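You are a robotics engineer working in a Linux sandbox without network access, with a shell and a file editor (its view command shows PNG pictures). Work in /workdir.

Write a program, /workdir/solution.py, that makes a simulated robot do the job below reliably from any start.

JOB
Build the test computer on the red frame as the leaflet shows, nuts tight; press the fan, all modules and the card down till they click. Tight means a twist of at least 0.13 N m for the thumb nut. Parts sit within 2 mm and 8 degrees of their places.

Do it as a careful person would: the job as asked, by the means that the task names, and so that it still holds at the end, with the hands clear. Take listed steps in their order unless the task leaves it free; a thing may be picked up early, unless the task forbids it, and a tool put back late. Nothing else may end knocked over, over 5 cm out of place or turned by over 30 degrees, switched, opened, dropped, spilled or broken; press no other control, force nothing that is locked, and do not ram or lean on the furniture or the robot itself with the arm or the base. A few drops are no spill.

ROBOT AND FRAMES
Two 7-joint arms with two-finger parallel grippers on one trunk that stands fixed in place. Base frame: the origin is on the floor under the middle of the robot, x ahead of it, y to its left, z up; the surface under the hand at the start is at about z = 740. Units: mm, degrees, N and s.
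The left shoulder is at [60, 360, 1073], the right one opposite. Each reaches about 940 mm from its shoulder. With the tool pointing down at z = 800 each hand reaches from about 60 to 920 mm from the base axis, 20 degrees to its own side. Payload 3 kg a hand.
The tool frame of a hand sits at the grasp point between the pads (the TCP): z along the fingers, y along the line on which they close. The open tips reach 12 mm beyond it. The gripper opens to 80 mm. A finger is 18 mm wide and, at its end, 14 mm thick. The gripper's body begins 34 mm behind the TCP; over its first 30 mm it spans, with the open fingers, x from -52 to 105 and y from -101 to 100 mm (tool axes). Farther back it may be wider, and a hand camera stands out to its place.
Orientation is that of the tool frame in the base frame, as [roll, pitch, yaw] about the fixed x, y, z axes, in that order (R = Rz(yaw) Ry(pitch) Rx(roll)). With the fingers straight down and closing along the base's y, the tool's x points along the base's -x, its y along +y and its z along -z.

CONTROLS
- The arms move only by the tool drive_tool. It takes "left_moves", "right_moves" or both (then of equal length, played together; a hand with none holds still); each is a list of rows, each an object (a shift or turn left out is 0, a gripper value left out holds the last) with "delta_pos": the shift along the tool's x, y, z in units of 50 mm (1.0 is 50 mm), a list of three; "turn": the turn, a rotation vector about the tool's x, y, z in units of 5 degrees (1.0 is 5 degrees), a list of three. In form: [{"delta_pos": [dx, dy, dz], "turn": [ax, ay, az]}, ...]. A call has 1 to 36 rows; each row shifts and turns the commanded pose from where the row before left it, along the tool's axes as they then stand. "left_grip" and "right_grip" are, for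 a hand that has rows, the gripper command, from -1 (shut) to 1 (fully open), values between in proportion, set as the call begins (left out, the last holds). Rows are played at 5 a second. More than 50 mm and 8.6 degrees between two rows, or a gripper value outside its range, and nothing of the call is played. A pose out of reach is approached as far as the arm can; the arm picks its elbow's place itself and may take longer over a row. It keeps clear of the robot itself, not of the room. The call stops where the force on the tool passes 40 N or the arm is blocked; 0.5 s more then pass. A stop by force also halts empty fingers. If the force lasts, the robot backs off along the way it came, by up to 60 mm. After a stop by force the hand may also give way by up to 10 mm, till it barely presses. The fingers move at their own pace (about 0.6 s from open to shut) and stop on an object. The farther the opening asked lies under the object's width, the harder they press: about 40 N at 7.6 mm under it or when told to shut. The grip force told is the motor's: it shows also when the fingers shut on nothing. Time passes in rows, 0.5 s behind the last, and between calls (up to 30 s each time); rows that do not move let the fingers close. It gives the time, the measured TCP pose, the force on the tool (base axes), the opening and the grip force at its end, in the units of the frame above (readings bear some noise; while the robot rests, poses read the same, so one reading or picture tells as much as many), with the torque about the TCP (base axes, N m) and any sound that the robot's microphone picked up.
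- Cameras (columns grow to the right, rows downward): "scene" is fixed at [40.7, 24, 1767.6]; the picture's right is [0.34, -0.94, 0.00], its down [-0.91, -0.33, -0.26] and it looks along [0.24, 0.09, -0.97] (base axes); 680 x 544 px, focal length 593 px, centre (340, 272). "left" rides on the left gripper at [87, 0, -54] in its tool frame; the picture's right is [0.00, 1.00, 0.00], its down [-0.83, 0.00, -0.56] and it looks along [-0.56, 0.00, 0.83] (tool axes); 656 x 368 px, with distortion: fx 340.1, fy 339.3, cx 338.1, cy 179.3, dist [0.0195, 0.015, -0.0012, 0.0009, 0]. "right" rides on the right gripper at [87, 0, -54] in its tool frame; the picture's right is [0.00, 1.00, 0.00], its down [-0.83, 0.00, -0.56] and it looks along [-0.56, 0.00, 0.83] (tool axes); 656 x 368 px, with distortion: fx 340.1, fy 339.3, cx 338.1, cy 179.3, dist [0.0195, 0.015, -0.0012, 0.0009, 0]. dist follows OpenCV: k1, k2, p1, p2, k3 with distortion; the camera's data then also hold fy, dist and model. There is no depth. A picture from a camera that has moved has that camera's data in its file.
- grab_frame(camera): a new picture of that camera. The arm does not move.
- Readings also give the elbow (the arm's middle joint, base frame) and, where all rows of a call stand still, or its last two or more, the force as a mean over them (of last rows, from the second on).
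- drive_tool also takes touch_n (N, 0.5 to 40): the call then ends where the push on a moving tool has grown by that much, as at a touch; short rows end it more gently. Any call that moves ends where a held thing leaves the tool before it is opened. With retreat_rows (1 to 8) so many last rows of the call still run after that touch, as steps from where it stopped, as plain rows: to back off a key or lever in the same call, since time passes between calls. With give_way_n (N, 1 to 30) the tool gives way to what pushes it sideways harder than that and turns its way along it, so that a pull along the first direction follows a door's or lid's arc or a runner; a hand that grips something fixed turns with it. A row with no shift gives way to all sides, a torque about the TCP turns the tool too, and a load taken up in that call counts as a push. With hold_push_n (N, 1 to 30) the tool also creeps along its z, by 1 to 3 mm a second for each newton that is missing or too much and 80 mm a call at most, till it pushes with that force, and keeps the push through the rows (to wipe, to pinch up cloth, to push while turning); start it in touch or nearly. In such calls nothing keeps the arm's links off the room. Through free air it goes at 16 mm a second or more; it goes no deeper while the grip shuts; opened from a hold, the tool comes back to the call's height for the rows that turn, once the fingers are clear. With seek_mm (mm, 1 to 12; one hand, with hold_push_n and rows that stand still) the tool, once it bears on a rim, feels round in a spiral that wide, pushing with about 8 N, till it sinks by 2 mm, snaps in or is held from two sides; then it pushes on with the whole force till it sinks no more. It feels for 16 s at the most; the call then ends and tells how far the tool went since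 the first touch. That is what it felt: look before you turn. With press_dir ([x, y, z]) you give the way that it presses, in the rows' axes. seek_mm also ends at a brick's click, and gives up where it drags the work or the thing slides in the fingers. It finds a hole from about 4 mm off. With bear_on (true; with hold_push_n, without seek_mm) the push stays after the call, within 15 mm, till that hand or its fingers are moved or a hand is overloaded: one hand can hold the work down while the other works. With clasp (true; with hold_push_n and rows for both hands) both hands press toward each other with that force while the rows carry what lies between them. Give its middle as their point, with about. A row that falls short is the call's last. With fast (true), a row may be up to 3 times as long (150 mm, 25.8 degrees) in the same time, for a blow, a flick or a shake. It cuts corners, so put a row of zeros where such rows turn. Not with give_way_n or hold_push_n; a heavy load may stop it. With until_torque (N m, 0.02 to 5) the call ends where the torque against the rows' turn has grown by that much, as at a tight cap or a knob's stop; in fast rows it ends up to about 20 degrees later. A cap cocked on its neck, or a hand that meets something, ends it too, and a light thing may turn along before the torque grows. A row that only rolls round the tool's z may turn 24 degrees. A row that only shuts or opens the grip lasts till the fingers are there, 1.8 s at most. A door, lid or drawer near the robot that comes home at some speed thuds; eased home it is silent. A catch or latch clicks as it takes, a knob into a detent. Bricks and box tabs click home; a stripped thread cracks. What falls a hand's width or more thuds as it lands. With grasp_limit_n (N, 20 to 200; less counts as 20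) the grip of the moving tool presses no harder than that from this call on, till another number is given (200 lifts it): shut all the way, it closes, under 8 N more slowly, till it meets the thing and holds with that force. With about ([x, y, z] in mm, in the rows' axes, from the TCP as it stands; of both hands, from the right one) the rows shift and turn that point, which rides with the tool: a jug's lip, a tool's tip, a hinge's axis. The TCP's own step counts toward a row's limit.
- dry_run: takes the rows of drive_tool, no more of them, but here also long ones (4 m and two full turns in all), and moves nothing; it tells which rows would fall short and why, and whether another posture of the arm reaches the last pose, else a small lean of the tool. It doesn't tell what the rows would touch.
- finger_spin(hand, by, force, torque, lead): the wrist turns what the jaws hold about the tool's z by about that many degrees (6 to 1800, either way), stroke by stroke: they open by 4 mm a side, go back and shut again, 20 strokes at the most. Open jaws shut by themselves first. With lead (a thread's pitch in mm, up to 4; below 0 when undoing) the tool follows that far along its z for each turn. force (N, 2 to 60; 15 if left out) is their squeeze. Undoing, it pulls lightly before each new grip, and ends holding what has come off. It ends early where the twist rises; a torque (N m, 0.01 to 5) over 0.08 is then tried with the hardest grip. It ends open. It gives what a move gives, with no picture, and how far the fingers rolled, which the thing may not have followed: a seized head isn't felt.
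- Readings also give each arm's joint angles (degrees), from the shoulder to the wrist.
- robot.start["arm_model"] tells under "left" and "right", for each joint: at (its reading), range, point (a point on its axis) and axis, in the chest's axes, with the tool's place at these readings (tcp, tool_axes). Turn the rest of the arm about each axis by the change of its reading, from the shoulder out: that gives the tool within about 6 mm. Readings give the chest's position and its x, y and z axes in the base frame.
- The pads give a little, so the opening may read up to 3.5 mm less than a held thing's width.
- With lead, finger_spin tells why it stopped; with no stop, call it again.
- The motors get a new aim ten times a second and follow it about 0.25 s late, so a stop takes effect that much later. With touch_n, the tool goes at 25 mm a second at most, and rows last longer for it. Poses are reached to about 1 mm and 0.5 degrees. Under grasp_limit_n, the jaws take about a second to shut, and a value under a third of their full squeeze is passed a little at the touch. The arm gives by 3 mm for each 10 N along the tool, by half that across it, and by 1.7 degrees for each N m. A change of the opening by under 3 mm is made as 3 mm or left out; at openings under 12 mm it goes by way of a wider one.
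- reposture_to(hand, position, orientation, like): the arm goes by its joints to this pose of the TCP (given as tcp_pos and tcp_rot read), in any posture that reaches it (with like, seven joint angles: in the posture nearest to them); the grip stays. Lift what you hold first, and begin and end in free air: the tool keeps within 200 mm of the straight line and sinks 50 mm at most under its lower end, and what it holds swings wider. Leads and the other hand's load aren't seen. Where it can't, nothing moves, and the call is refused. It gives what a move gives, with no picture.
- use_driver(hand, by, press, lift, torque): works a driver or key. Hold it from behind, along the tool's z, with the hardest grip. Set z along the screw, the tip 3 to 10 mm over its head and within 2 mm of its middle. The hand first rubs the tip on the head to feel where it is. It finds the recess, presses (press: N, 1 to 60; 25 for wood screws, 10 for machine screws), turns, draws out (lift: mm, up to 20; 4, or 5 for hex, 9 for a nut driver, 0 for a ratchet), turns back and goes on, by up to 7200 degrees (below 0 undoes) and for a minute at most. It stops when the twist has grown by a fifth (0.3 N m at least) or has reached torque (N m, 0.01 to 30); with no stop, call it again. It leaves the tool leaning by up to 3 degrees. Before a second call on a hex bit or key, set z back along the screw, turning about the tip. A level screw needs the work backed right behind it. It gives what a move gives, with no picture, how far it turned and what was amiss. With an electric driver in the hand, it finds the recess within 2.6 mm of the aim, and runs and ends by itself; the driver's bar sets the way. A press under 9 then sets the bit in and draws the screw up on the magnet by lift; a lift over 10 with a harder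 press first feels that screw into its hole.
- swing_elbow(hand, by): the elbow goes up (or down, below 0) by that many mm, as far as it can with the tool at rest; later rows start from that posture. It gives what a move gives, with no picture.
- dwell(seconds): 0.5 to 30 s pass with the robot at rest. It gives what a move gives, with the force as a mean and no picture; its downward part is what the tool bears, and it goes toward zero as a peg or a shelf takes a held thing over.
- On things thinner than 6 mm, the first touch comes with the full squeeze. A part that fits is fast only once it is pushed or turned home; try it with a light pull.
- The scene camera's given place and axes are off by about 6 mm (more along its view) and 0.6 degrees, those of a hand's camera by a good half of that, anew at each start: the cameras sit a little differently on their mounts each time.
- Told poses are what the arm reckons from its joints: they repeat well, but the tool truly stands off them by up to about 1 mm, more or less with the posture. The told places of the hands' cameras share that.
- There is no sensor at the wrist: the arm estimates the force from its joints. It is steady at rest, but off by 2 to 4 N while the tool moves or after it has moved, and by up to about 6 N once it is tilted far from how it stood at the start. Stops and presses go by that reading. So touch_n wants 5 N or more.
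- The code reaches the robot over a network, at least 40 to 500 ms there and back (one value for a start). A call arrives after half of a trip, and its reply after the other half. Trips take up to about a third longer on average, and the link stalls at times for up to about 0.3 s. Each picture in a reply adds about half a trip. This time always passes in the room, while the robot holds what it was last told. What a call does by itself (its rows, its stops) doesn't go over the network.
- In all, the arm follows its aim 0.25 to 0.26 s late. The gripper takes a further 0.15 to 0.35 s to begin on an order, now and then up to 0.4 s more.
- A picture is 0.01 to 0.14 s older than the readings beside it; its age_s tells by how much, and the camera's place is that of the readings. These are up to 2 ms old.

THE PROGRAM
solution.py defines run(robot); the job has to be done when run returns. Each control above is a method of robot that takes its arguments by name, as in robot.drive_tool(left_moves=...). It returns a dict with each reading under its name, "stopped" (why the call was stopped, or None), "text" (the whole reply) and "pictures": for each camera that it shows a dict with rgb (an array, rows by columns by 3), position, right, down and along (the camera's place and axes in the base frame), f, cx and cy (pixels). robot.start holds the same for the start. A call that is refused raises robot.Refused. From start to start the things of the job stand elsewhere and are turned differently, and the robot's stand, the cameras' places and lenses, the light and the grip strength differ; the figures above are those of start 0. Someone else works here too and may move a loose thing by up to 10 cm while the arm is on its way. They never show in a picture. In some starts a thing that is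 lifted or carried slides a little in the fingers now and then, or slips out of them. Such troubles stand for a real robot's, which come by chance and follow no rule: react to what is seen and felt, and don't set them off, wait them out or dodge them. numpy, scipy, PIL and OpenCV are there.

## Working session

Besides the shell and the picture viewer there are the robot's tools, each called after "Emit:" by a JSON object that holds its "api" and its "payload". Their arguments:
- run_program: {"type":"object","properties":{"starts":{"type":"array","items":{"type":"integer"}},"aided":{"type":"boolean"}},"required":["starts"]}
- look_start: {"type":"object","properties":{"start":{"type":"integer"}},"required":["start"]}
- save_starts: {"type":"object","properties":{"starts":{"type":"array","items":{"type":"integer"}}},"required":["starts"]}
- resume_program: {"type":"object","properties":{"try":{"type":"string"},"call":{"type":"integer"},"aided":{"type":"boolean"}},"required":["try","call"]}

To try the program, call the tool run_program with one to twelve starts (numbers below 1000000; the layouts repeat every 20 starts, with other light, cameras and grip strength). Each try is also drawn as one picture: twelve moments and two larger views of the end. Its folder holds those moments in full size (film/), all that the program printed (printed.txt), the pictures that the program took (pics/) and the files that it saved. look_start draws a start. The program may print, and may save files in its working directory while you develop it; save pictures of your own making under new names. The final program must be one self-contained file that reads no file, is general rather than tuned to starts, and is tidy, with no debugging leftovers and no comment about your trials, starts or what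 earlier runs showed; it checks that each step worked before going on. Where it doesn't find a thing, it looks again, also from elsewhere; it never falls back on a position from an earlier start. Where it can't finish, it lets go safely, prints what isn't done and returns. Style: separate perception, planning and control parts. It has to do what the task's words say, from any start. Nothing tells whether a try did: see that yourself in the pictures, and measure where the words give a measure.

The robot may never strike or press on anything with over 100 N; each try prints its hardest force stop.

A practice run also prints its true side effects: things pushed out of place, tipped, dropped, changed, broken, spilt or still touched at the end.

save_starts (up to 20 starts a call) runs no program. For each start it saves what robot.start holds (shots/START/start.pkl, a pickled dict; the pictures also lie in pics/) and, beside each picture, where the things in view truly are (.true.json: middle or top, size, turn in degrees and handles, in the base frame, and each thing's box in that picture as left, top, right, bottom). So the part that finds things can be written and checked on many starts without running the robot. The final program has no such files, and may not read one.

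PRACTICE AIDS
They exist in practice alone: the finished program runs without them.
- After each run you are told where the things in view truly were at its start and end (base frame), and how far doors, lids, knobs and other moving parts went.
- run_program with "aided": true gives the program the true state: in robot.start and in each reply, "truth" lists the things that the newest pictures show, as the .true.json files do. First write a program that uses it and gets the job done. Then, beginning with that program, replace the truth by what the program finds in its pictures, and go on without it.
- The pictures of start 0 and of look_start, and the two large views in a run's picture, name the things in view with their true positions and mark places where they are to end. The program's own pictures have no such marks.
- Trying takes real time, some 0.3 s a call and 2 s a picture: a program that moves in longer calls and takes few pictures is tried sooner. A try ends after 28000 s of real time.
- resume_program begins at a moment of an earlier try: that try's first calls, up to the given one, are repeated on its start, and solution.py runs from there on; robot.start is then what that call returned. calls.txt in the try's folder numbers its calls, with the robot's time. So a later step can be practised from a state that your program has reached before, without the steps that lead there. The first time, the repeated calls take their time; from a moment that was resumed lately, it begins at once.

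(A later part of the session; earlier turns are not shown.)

```bash
cd /workdir; wc -l src/*; cat src/75_fitting*
```

```text
     9 src/00_head.py
    98 src/10_geometry.py
   181 src/20_shapes.py
    65 src/25_parts.py
   153 src/26_kinds.py
    32 src/27_hand.py
   260 src/30_vision.py
   264 src/35_finding.py
   137 src/36_strays.py
   158 src/38_tracking.py
    99 src/50_kinematics.py
   129 src/55_planning.py
   319 src/56_grasping.py
   221 src/60_arm.py
   110 src/65_survey.py
   143 src/70_handling.py
   185 src/75_fitting.py
   114 src/80_job.py
  2677 total
# ----------------------------------------------------------------------------
# Control, fourth part: putting a held part in its seat and making it fast
# ----------------------------------------------------------------------------

HUNT = [(0, 0), (0, 0.9), (0, -0.9), (1.3, 0), (-1.3, 0)]  # where to aim beside a seat, try by try
PITCH = 0.7  # of the studs' thread
TWIST = 0.22  # N m, well over what counts as tight
STROKE = 288


class Fitter:
    def __init__(self, handler, surveyor):
        self.handler, self.surveyor = handler, surveyor
        self.pilot, self.planner, self.scene = handler.pilot, handler.planner, handler.scene
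        self.arm = self.placed = None  # a part that is in its seat but not yet checked, and who put it there
        self.fast = False

    def preview(self, arm, grip, step):
        """Looks at the frame with the empty hand, from where that will hold the board, which hides the frame."""
        shots = []
        for height in (130, 60):
            self.pilot.go(arm, raised(self.scene.seat(step) @ grip.pose, height), WIDEST)
            shots.append(arm.look())
            if not refit_base(self.scene.frame, shots, self.scene):
                raise Astray("the frame is not where it was")

    def put(self, arm, step):
        """Brings the held part into its seat, and tells whether that could be done as it is held."""
        cost, alike = self.planner.seating(arm, arm.grip, step, arm.pose, slack=12)
        if cost == np.inf or not self.enter(arm, step, alike):
            return False
        if step.fastening != "screw" and self.left_to_go(arm, step) > 1.5:
            arm.bear(20 if step.fastening else 25, self.plumb(arm, step, alike))
        height = self.left_to_go(arm, step) if step.fastening else 0
        self.arm, self.fast = arm, arm.clicked or not step.fastening
        self.placed = Part(step.kind, raised(self.scene.seat(step) @ alike, height))
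        self.scene.built.append(self.placed)
        return True

    def goal(self, arm, step, alike, height=0.0):
        return raised(self.scene.seat(step) @ alike @ arm.grip.pose, height)

    def plumb(self, arm, step, alike):
        """A pose straight under the hand, a little deeper than the seat."""
        goal = self.goal(arm, step, alike, -2)
        return placed(goal, (*arm.pose[:2, 3], goal[2, 3]))

    def left_to_go(self, arm, step):
        """How high the held part stands over its seat."""
        middle = step.kind.shape.bounds.mean(0)
        return float(apply(arm.pose @ arm.held.pose, middle)[2] - apply(self.scene.seat(step), middle)[2])

    def sight(self, arm, step, shots):
        """Looks at the held part and at what it is to go on."""
        shots = [*shots, self.handler.watch(arm)]
        base = self.scene.base(step)
        if step.kind is not BOARDS and not refit_base(self.scene.landmark if step.base else base, shots, self.scene):
            raise Astray("the computer is not where it was")
        if step.base is SINKS:
            fit(base, shots, np.array([0.5, 0.5, 0.1, 0.1, 0.1, 1.0]), self.scene.bodies, (4, 2))
        return shots

    def entered(self, arm, step, goal):
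        deep = self.left_to_go(arm, step) < max(step.mouth - (1.5 if step.fastening == "click" else 2.4), 1.7)
        return arm.clicked or deep and np.linalg.norm(difference(goal, arm.pose)[3:]) < 3

    def enter(self, arm, step, alike):
        """Brings the part into the mouth of its seat, feeling round for it where it meets a rim."""
        self.pilot.go(arm, self.goal(arm, step, alike, step.mouth + 45))
        shots = self.sight(arm, step, [])
        for x, y in HUNT:
            if not arm.firm or self.planner.strain(arm, self.goal(arm, step, alike)) == np.inf:
                break
            arm.move(self.goal(arm, step, alike, step.mouth + 5), stride=20, touch_n=20)
            self.sight(arm, step, shots)
            if not arm.firm:
                break
            goal, shots = self.goal(arm, step, alike, step.mouth + 3), []
            arm.settle(shift(*x * unit(np.cross(goal[:3, 1], -UP)) + y * goal[:3, 1]) @ goal)
            arm.touch_down(self.left_to_go(arm, step) + 5, 14)
            if not self.entered(arm, step, goal) and self.left_to_go(arm, step) < step.mouth - 0.3:
                arm.bear(24, placed(goal, (*goal[:2, 3], arm.pose[2, 3] - 3)))
            if not self.entered(arm, step, goal) and not step.kind.thin:
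                arm.relieve()
                arm.drive([{}] * 3, hold_push_n=12, seek_mm=3, press_dir=(-UP @ arm.pose[:3, :3]).tolist())
            if self.entered(arm, step, goal):
                return True
            arm.relieve()
            arm.move(placed(goal, (*arm.pose[:2, 3], goal[2, 3] + 4)), stride=5)
        arm.move(raised(arm.pose, 30))
        return False

    def secure(self, step):
        """Makes the placed part fast, lets it go and checks it: by the click, by the twist, or else by eye."""
        arm, part = self.arm, self.placed
        if not self.fast:
            self.fast = self.screw(arm, step) if step.fastening == "screw" else self.press(arm, part)
        self.release(arm)
        if not self.fast:
            raise Trouble(f"the {step.kind.name} does not get fast")
        part.pose = placed(part.pose, (*part.pose[:2, 3], self.scene.seat(step)[2, 3])) if step.fastening else part.pose
        if not step.fastening:
            self.inspect(arm, part)
        self.placed = None

    def release(self, arm):
        """Takes the load off the placed part, lets it go, and draws the hand up."""
        if arm.pose[2, 3] < self.placed.cloud[:, 2].max() + 25:
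            arm.relieve()
        if arm.held:
            roomy = hand_room(arm.pose, arm.grip.release, self.scene.obstacles(self.placed)) > 0.3
            arm.let_go(arm.grip.release if roomy else arm.pinch.width + 2.2)
        if arm.pose[2, 3] < self.placed.cloud[:, 2].max() + 25:
            arm.move(raised(arm.pose, 15), stride=5, touch_n=25)
            arm.move(raised(arm.pose, 35))

    def inspect(self, arm, part):
        """Looks whether the placed part is in its seat, also from farther off and from the side."""
        if sits(part, arm.look(), self.scene):
            return
        shots = []
        for view in ((130 + part.shape.radius, 34, 0), (130 + part.shape.radius, 10, 70 * arm.inward)):
            shots += self.surveyor.views(arm, (part.middle, *view))
            if shots and sits(part, shots[-1], self.scene):
                return
        take_back(part, shots, self.scene)
        self.placed = None
        raise Lost("does not sit in its seat", part)

    def regrip(self, arm, part):
        """Takes hold of the placed part again, over its middle."""
        plan = self.planner.regrip(arm, part)
        if plan.grip is None:
            raise Trouble(f"the {part.kind.name} cannot be held in its seat")
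        self.pilot.go(arm, backed(part.pose @ plan.grip.pose, HOVER), plan.opening)
        self.inspect(arm, part)
        self.pilot.go(arm, backed(part.pose @ plan.grip.pose, HOVER), plan.opening)
        self.handler.close_on(arm, part, plan.grip)

    def press(self, arm, part):
        """Presses a part with the shut fingertips till it clicks: steadily, and then with a short thrust on top."""
        self.release(arm)
        self.pilot.go(arm, raised(self.planner.pressing(arm, part), 35), 0)
        self.inspect(arm, part)
        goal = self.planner.pressing(arm, part)
        self.pilot.go(arm, raised(goal, 10), 0)
        arm.settle(raised(goal, 8), 0.7)
        arm.touch_down(14, 14)
        for thrust in (7, 9, 11, 13):
            arm.bear(33, raised(goal, -8))
            if not arm.clicked and arm.pose[2, 3] > goal[2, 3] - 8:
                arm.drive(arm.rows_to(raised(arm.pose, -thrust)) + [{}])
            if arm.clicked:
                return True
        return False

    def screw(self, arm, step):
        """Runs the nut down its stud in long strokes of the wrist, then tightens it; tells whether it is tight."""
        if not arm.held:
            self.regrip(arm, self.placed)
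        nut, width = apply(arm.pose @ arm.held.pose, (0, 0, 0)), arm.pinch.width
        strokes = 7 if self.left_to_go(arm, step) > 3 else 0

        def upright():
            return frame_from(arm.pose[:3, 1], -UP, (*nut[:2], self.placed.pose[2, 3] + 10.5))

        def roll(angle):
            count = int(abs(angle) / 24.01) + 1
            return [{"turn": [0, 0, angle / count / 5]}] * count

        arm.relieve()
        arm.let_go(width + 5.5)
        for _ in range(strokes):
            if not arm.drive([{}] + arm.rows_to(upright()) + roll(arm.roll_to_middle - STROKE / 2), gap=width + 5.5):
                return False
            arm.settle(upright(), 0.6)
            if not arm.drive([{}, {}] + roll(STROKE), gap=width - 3, until_torque=0.35):
                break
            self.placed.pose = raised(self.placed.pose, -PITCH * STROKE / 360)
        arm.drive([{}] + arm.rows_to(upright()) + roll(arm.roll_to_middle), gap=width + 5.5)
        for _ in range(3):
            reply = arm.call("finger_spin", hand=arm.side, by=1080, lead=PITCH, torque=TWIST)
            if "torque asked" in str(reply["stopped"]) + reply["text"]:
                return True
        return False
```

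```bash
cd /workdir; cat src/60_arm*
```

```text
# ----------------------------------------------------------------------------
# Control, first part: one arm with its gripper and camera, and its travels
# ----------------------------------------------------------------------------

PARKING = {"left": placed(DOWN, (330, 620, 1030)), "right": placed(DOWN, (330, -620, 1030))}


class Trouble(Exception):
    """Something did not go as planned."""


class Refusal(Trouble):
    """The robot has refused a call."""


class Astray(Trouble):
    """The frame is not where it was."""


class Lost(Trouble):
    """A part is not where it was thought to be; it should be sought round there, and round any further points."""

    def __init__(self, message, part, *points):
        super().__init__(f"the {part.kind.name} {message}")
        self.part, self.points = part, [part.middle, *points]


class Arm:
    def __init__(self, robot, side, readings):
        self.robot, self.side, self.readings = robot, side, readings
        chest = frame_from(*readings["chest axes"][1:], readings["chest position"])
        self.kinematics = Kinematics(readings["arm_model"][side], chest)
        self.inward = 1 if side == "right" else -1  # the sense of a yaw toward the other arm
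        self.lens = Lens()
        self.mount = inverse(self.pose) @ Shot(readings["pictures"][side], self.lens).told
        self.held = self.pinch = None  # the part in the fingers, posed in the tool's axes, and how it is held
        self.home = None  # where the held part can be put back
        self.parked = self.short = False  # whether it is out of the way, and whether its last rows were out of reach
        self.barred = []  # poses that it has failed to reach
        self.firm = self.examined = False  # whether the held part's pose is known, and borne out from the side
        self.clicked = False
        self.idle = np.zeros(3)  # the force that was read just before the held part touched down

    def reading(self, name):
        return np.array(self.readings[f"{self.side}_{name}"], float)

    @property
    def pose(self):
        pose = shift(*self.reading("tcp_pos"))
        pose[:3, :3] = Rotation.from_euler("xyz", self.reading("tcp_rot"), degrees=True).as_matrix()
        return pose

    @property
    def angles(self):
        return self.reading("joint angles")

    @property
    def roll_to_middle(self):
        """The roll of the tool that brings the last joint to the middle of its range."""
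        return self.kinematics.sense * ((self.kinematics.low + self.kinematics.high) / 2 - self.angles)[6]

    @property
    def gap(self):
        return float(self.reading("finger_gap"))

    @property
    def grip(self):
        return Grip(self.pinch, inverse(self.held.pose), 0)

    def call(self, control, **arguments):
        try:
            reply = getattr(self.robot, control)(**arguments)
        except self.robot.Refused as refusal:
            raise Refusal(f"{control} was refused: {refusal}") from refusal
        self.readings.update(reply)
        self.clicked |= any(line.startswith("heard") and ("snap" in line or "click" in line)
                            for line in reply["text"].splitlines())
        if self.held and "left the tool" in str(reply["stopped"]):
            self.lose()
        return reply

    def lose(self):
        part, self.held, self.pinch = Part(self.held.kind, self.pose @ self.held.pose), None, None
        raise Lost("is no longer in the hand", part, self.home[:3, 3])

    def drive(self, rows, gap=None, **options):
        """Plays rows, and tells whether nothing stopped them."""
        if gap is not None:
            options[f"{self.side}_grip"] = float(np.clip(gap / 40 - 1, -1, 1))
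        for i in range(0, len(rows), 36):
            reply = self.call("drive_tool", **{f"{self.side}_moves": rows[i:i + 36]}, **options)
            self.short = "out of reach" in reply["text"]
            if reply["stopped"] or self.short:
                return False
        return True

    def rows_to(self, goal, stride=40.0):
        """Rows along a straight line from where the tool stands."""
        step = difference(goal, self.pose)
        count = int(max(np.linalg.norm(step[:3]) / stride, np.linalg.norm(step[3:]) / 7)) + 1
        poses = poses_between(self.pose, goal, count)
        moves = [inverse(a) @ b for a, b in zip(poses, poses[1:])]
        return [{"delta_pos": (move[:3, 3] / 50).tolist(), "turn": (rotation_vector(move) / 5).tolist()}
                for move in moves]

    def glide(self, goal, stride=40.0, **options):
        """Goes straight toward a pose, and tells whether nothing stopped the tool."""
        return self.drive(self.rows_to(goal, stride) + [{}], **options)

    def move(self, goal, stride=40.0, **options):
        """Goes straight to a pose through what should be free air."""
        if np.linalg.norm(difference(goal, self.pose)) < 2 and options.get("gap") is None:
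            return
        for _ in range(2):
            if not self.glide(goal, stride, **options):
                break
            if np.linalg.norm(difference(goal, self.pose)) < 6:
                return
        self.barred += [goal] * self.short
        raise Trouble(f"the {self.side} hand was stopped on its way")

    def settle(self, goal, within=0.35):
        """Corrects the pose in small steps, as the joints stick a little."""
        lever = np.radians(self.held.shape.radius if self.held else 10)
        for _ in range(8):
            error = difference(goal, self.pose)
            across = np.hypot(np.linalg.norm(error[:2]), lever * error[5])
            if across < within and abs(error[2]) < 1.0 and np.linalg.norm(error[3:]) < 0.6:
                return
            large = np.linalg.norm(error[:3]) > 1.5 or np.linalg.norm(error[3:]) > 1.0
            self.glide(nudged(self.pose, error * (1.0 if large else 0.6)))
            within += 0.04

    def touch_down(self, depth, force):
        """Goes straight down till the tool meets this force, by depth at the most."""
        self.idle = self.reading("force")
        self.drive(self.rows_to(raised(self.pose, -depth), 2.0), touch_n=force)

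    def lean(self, plumb, down):
        """One small step under load, which also takes back the drift and the tilt that the load brings."""
        error, force = 0.7 * difference(plumb, self.pose), (self.reading("force") - self.idle)[:2]
        aside = np.clip(error[:2] + 0.12 * (force - np.clip(force, -2, 2)), -1, 1)
        return self.drive(self.rows_to(nudged(self.pose, np.r_[aside, -down, error[3:]])) + [{}, {}])

    def bear(self, force, limit):
        """Presses down ever harder toward a pose, till this force is read, a click is heard, or the tool is there."""
        for _ in range(16):
            missing = force - self.reading("force")[2]
            if self.clicked or missing < 1 or self.pose[2, 3] < limit[2, 3]:
                return
            if not self.lean(limit, np.clip(0.3 * missing, 0.8, 3.5)):
                return

    def relieve(self):
        """Comes up till the tool barely presses."""
        plumb = self.pose
        for _ in range(5):
            load = (self.reading("force") - self.idle)[2]
            if load < 4.5 or not self.lean(plumb, -0.3 * load):
                return

    def swing(self, goal):
        """Goes by the joints to a pose in free air, ending in its best posture; tells whether there was a way."""
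        try:
            reply = self.call("reposture_to", hand=self.side, position=goal[:3, 3].tolist(),
                              orientation=Rotation.from_matrix(goal[:3, :3]).as_euler("xyz", degrees=True).tolist(),
                              like=self.kinematics.posture(goal)[0].tolist())
        except Refusal:
            return False
        if reply["stopped"]:
            raise Trouble(f"the {self.side} arm was stopped in its swing")
        return True

    def set_gap(self, gap):
        self.drive([{}], gap=gap)

    def let_go(self, gap):
        self.set_gap(gap)
        self.held = self.pinch = None

    def look(self):
        """A shot whose camera is tied to the TCP's reading, so that both share the arm's error."""
        shot = Shot(self.call("grab_frame", camera=self.side)["pictures"][self.side], self.lens)
        shot.tool = placed(shot.told @ inverse(self.mount), self.pose[:3, 3])
        shot.told = shot.tool @ self.mount
        shot.riders = [Body(fingers(round(self.gap)), shot.tool)]
        return shot


class Pilot:
    """Takes one hand at a time from place to place, with the other out of its way."""

    def __init__(self, navigator):
        self.navigator = navigator

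    def go(self, arm, goal, gap=None):
        for other in self.navigator.arms:
            if other is not arm:
                self.park(other)
        self.travel(arm, goal, gap)

    def park(self, arm):
        if not arm.parked:
            self.travel(arm, PARKING[arm.side])
            arm.parked = True

    def travel(self, arm, goal, gap=None):
        arm.parked = False
        if not self.navigator.straight(arm, goal):
            arm.move(self.navigator.perch(arm, arm.pose))
            perch = self.navigator.perch(arm, goal)
            if not self.swing(arm, perch):
                arm.move(self.navigator.porch(arm, arm.pose))
                if not self.swing(arm, self.navigator.porch(arm, perch)):
                    arm.barred.append(goal)
                    raise Trouble(f"the {arm.side} arm found no way")
                arm.move(perch)
        arm.move(goal, gap=gap)

    def swing(self, arm, goal):
        return any(all(arm.swing(station) for station in route) for route in self.navigator.routes(arm, goal))
```

```bash
cd /workdir; cat src/80_job*; cat dev/x_sweep.py
```

```text
# ----------------------------------------------------------------------------
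# The job
# ----------------------------------------------------------------------------

class Builder:
    def __init__(self, robot):
        readings = dict(robot.start)
        self.arms = [Arm(robot, side, readings) for side in ("right", "left")]
        self.scene = Scene()
        navigator = Navigator(self.scene, self.arms)
        self.pilot, self.planner = Pilot(navigator), Planner(navigator)
        self.surveyor, self.handler = Surveyor(self.pilot), Handler(self.pilot, self.planner)
        self.fitter = Fitter(self.handler, self.surveyor)

    def build(self):
        steps = list(STEPS)
        try:
            self.surveyor.survey()
            while steps:
                self.do(steps[0])
                steps.pop(0)
        except Trouble as trouble:
            print(f"Stopped: {trouble}. Not put in: {', '.join(step.kind.name for step in steps)}.")
        self.finish()

    def do(self, step):
        """Goes on with a step, whatever happens on the way, till its part is in or the tries are used up."""
        self.planner.failed, cause = [], None
        for attempt in range(14):
            try:
                self.recover(cause)
                cause = None
                if self.advance(step, attempt):
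                    return
            except Trouble as trouble:
                cause = trouble
        raise cause or Trouble(f"the {step.kind.name} could not be brought to its seat")

    def advance(self, step, attempt):
        """Takes the next actions toward a step, and tells whether they finished it."""
        if self.fitter.placed is None:
            arm = next((arm for arm in self.arms if arm.held), None) or self.fetch(step, attempt)
            if arm is None:
                return False
            if not self.fitter.put(arm, step):
                if not self.handler.examine(arm):
                    self.handler.put_back(arm)
                    self.surveyor.find_computer()
                return False
        self.fitter.secure(step)
        return True

    def fetch(self, step, attempt):
        """Takes a part for a step, and returns the arm that holds it ready, or None if it had to be set down first."""
        part, plan = self.choose(step, attempt)
        if step.kind is BOARDS and plan.rest is None:
            self.fitter.preview(plan.arm, plan.grip, step)
        if not self.handler.take(part, plan):
            return None
        if plan.rest is not None:
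            self.handler.set_down(plan.arm, plan.rest)
            return None
        if plan.meeting is not None:
            self.handler.hand_over(plan.arm, plan.meeting, plan.second)
            return plan.second.arm
        return plan.arm

    def choose(self, step, attempt):
        """The part to use for a step, and the plan for it."""
        part, plan = self.best_option(step)
        if plan is None or part.score < SURE:
            self.surveyor.search(step.kind, 30 * (attempt % 4))
            part, plan = self.best_option(step)
        if plan is None:
            raise Trouble(f"no {step.kind.name} is in sight and within reach")
        return part, plan

    def best_option(self, step):
        seat, best = self.scene.seat(step)[:3, 3], (np.inf, None, None)
        parts = [part for part in self.scene.loose if part.kind is step.kind]
        for part in sorted(parts, key=lambda part: (-self.scene.in_the_way(part), part.tilt > 20,
                                                    np.linalg.norm(part.middle - seat))):
            plan = self.planner.plan(part, step)
            cost = plan.cost + 20 * (part.score < SURE) - 50 * self.scene.in_the_way(part)
            best = min(best, (cost, part, plan), key=lambda entry: entry[0])
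            if best[0] < 4:
                break
        return best[1:]

    def recover(self, trouble):
        """Looks again at what a trouble has put in doubt."""
        for arm in self.arms:
            if trouble and arm.held:
                self.handler.watch(arm)
        if isinstance(trouble, Astray):
            self.surveyor.find_computer()
        if isinstance(trouble, Lost):
            self.surveyor.retrace(trouble)

    def finish(self):
        """Puts back what is still held, and takes the hands away."""
        for arm in self.arms:
            try:
                if self.fitter.placed is not None and arm is self.fitter.arm:
                    self.fitter.release(arm)
                elif arm.held:
                    self.handler.put_back(arm)
                self.pilot.park(arm)
            except Trouble as trouble:
                print(f"The {arm.side} hand is not clear: {trouble}.")


def run(robot):
    Builder(robot).build()
def pose_of(s,arm,part):
    shots=s.surveyor.views(arm,(part.middle,150,45,0),(part.middle,170,45,90*arm.inward))
    refit_base(s.scene.landmark,shots[:1],s.scene);refit_base(s.scene.landmark,shots,s.scene)
    p=Part(part.kind,part.pose);o=[b for b in s.scene.bodies if b is not part];sc=fit(p,shots,np.array([1.5,1.5,3,5,3,1]),o,(8,4,2,2))
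    d=inverse(s.scene.seat(STEPS[13]))@p.pose
    log('POSE %.2f'%sc,'ends',apply(d,[(-66,0,0),(66,0,0),(0,0,31)]).round(1).tolist(),truth(part))
    for i,sh in enumerate(shots): show('p%d'%i,sh,[p],o,zoom=(900,500))
    return p
def tr(arm,part,goal,tag):
    arm.look();t=min([x for x in G['R']['truth'] if NAMES.get(x['name']) is MEMORIES] or [dict(centre=part.middle,tilt=-1,yaw=0)],key=lambda x:np.linalg.norm(np.array(x['centre'])-part.middle))
    log(tag,difference(arm.pose,goal)[:3],arm.reading('force'),'T',np.array(t['centre'])-G['m'],t['tilt'],t['yaw']);return t
def do(s,step):
    G['step']=STEPS[13];part=[p for p in s.scene.built if p.kind is MEMORIES][0];arm=[a for a in s.arms if not a.parked][0];arm.clicked=False
    G['m']=part.middle.copy();goal=s.planner.pressing(arm,part);log(tr(arm,part,goal,'start'));log([x for x in G['R']['truth'] if 'board' in x['name']])
    s.pilot.go(arm,raised(goal,35),0);s.pilot.go(arm,raised(goal,12),0);arm.settle(raised(goal,10),0.4);arm.touch_down(14,8);tr(arm,part,goal,'td')
    for force in (15,30): arm.bear(force,raised(goal,-8));tr(arm,part,goal,'bear')
    for axis in (1,0):
        d=part.pose[:3,axis]@arm.pose[:3,:3]/50
        for k in [1]*3+[-1]*6+[1]*3:
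            arm.drive([{"delta_pos":(k*0.8*d).tolist()},{},{}]);tr(arm,part,goal,'sweep%d %d'%(axis,k))
            if arm.clicked: break
        if arm.clicked: break
    arm.relieve();tr(arm,part,goal,'relieved');arm.move(raised(arm.pose,40));tr(arm,part,goal,'up')
    raise SystemExit
Builder.do=do
_run=run
def run(robot):
    global RESUME
    for d in ('037_start203','037_start206'):
        l=[l for l in open('/workdir/runs/%s/log.txt'%d) if '=== step 14' in l][0].split()
        if abs(float(l[1])-robot.start['clock'])<8: RESUME='/workdir/runs/%s/state14.pk'%d
    _run(robot)
```

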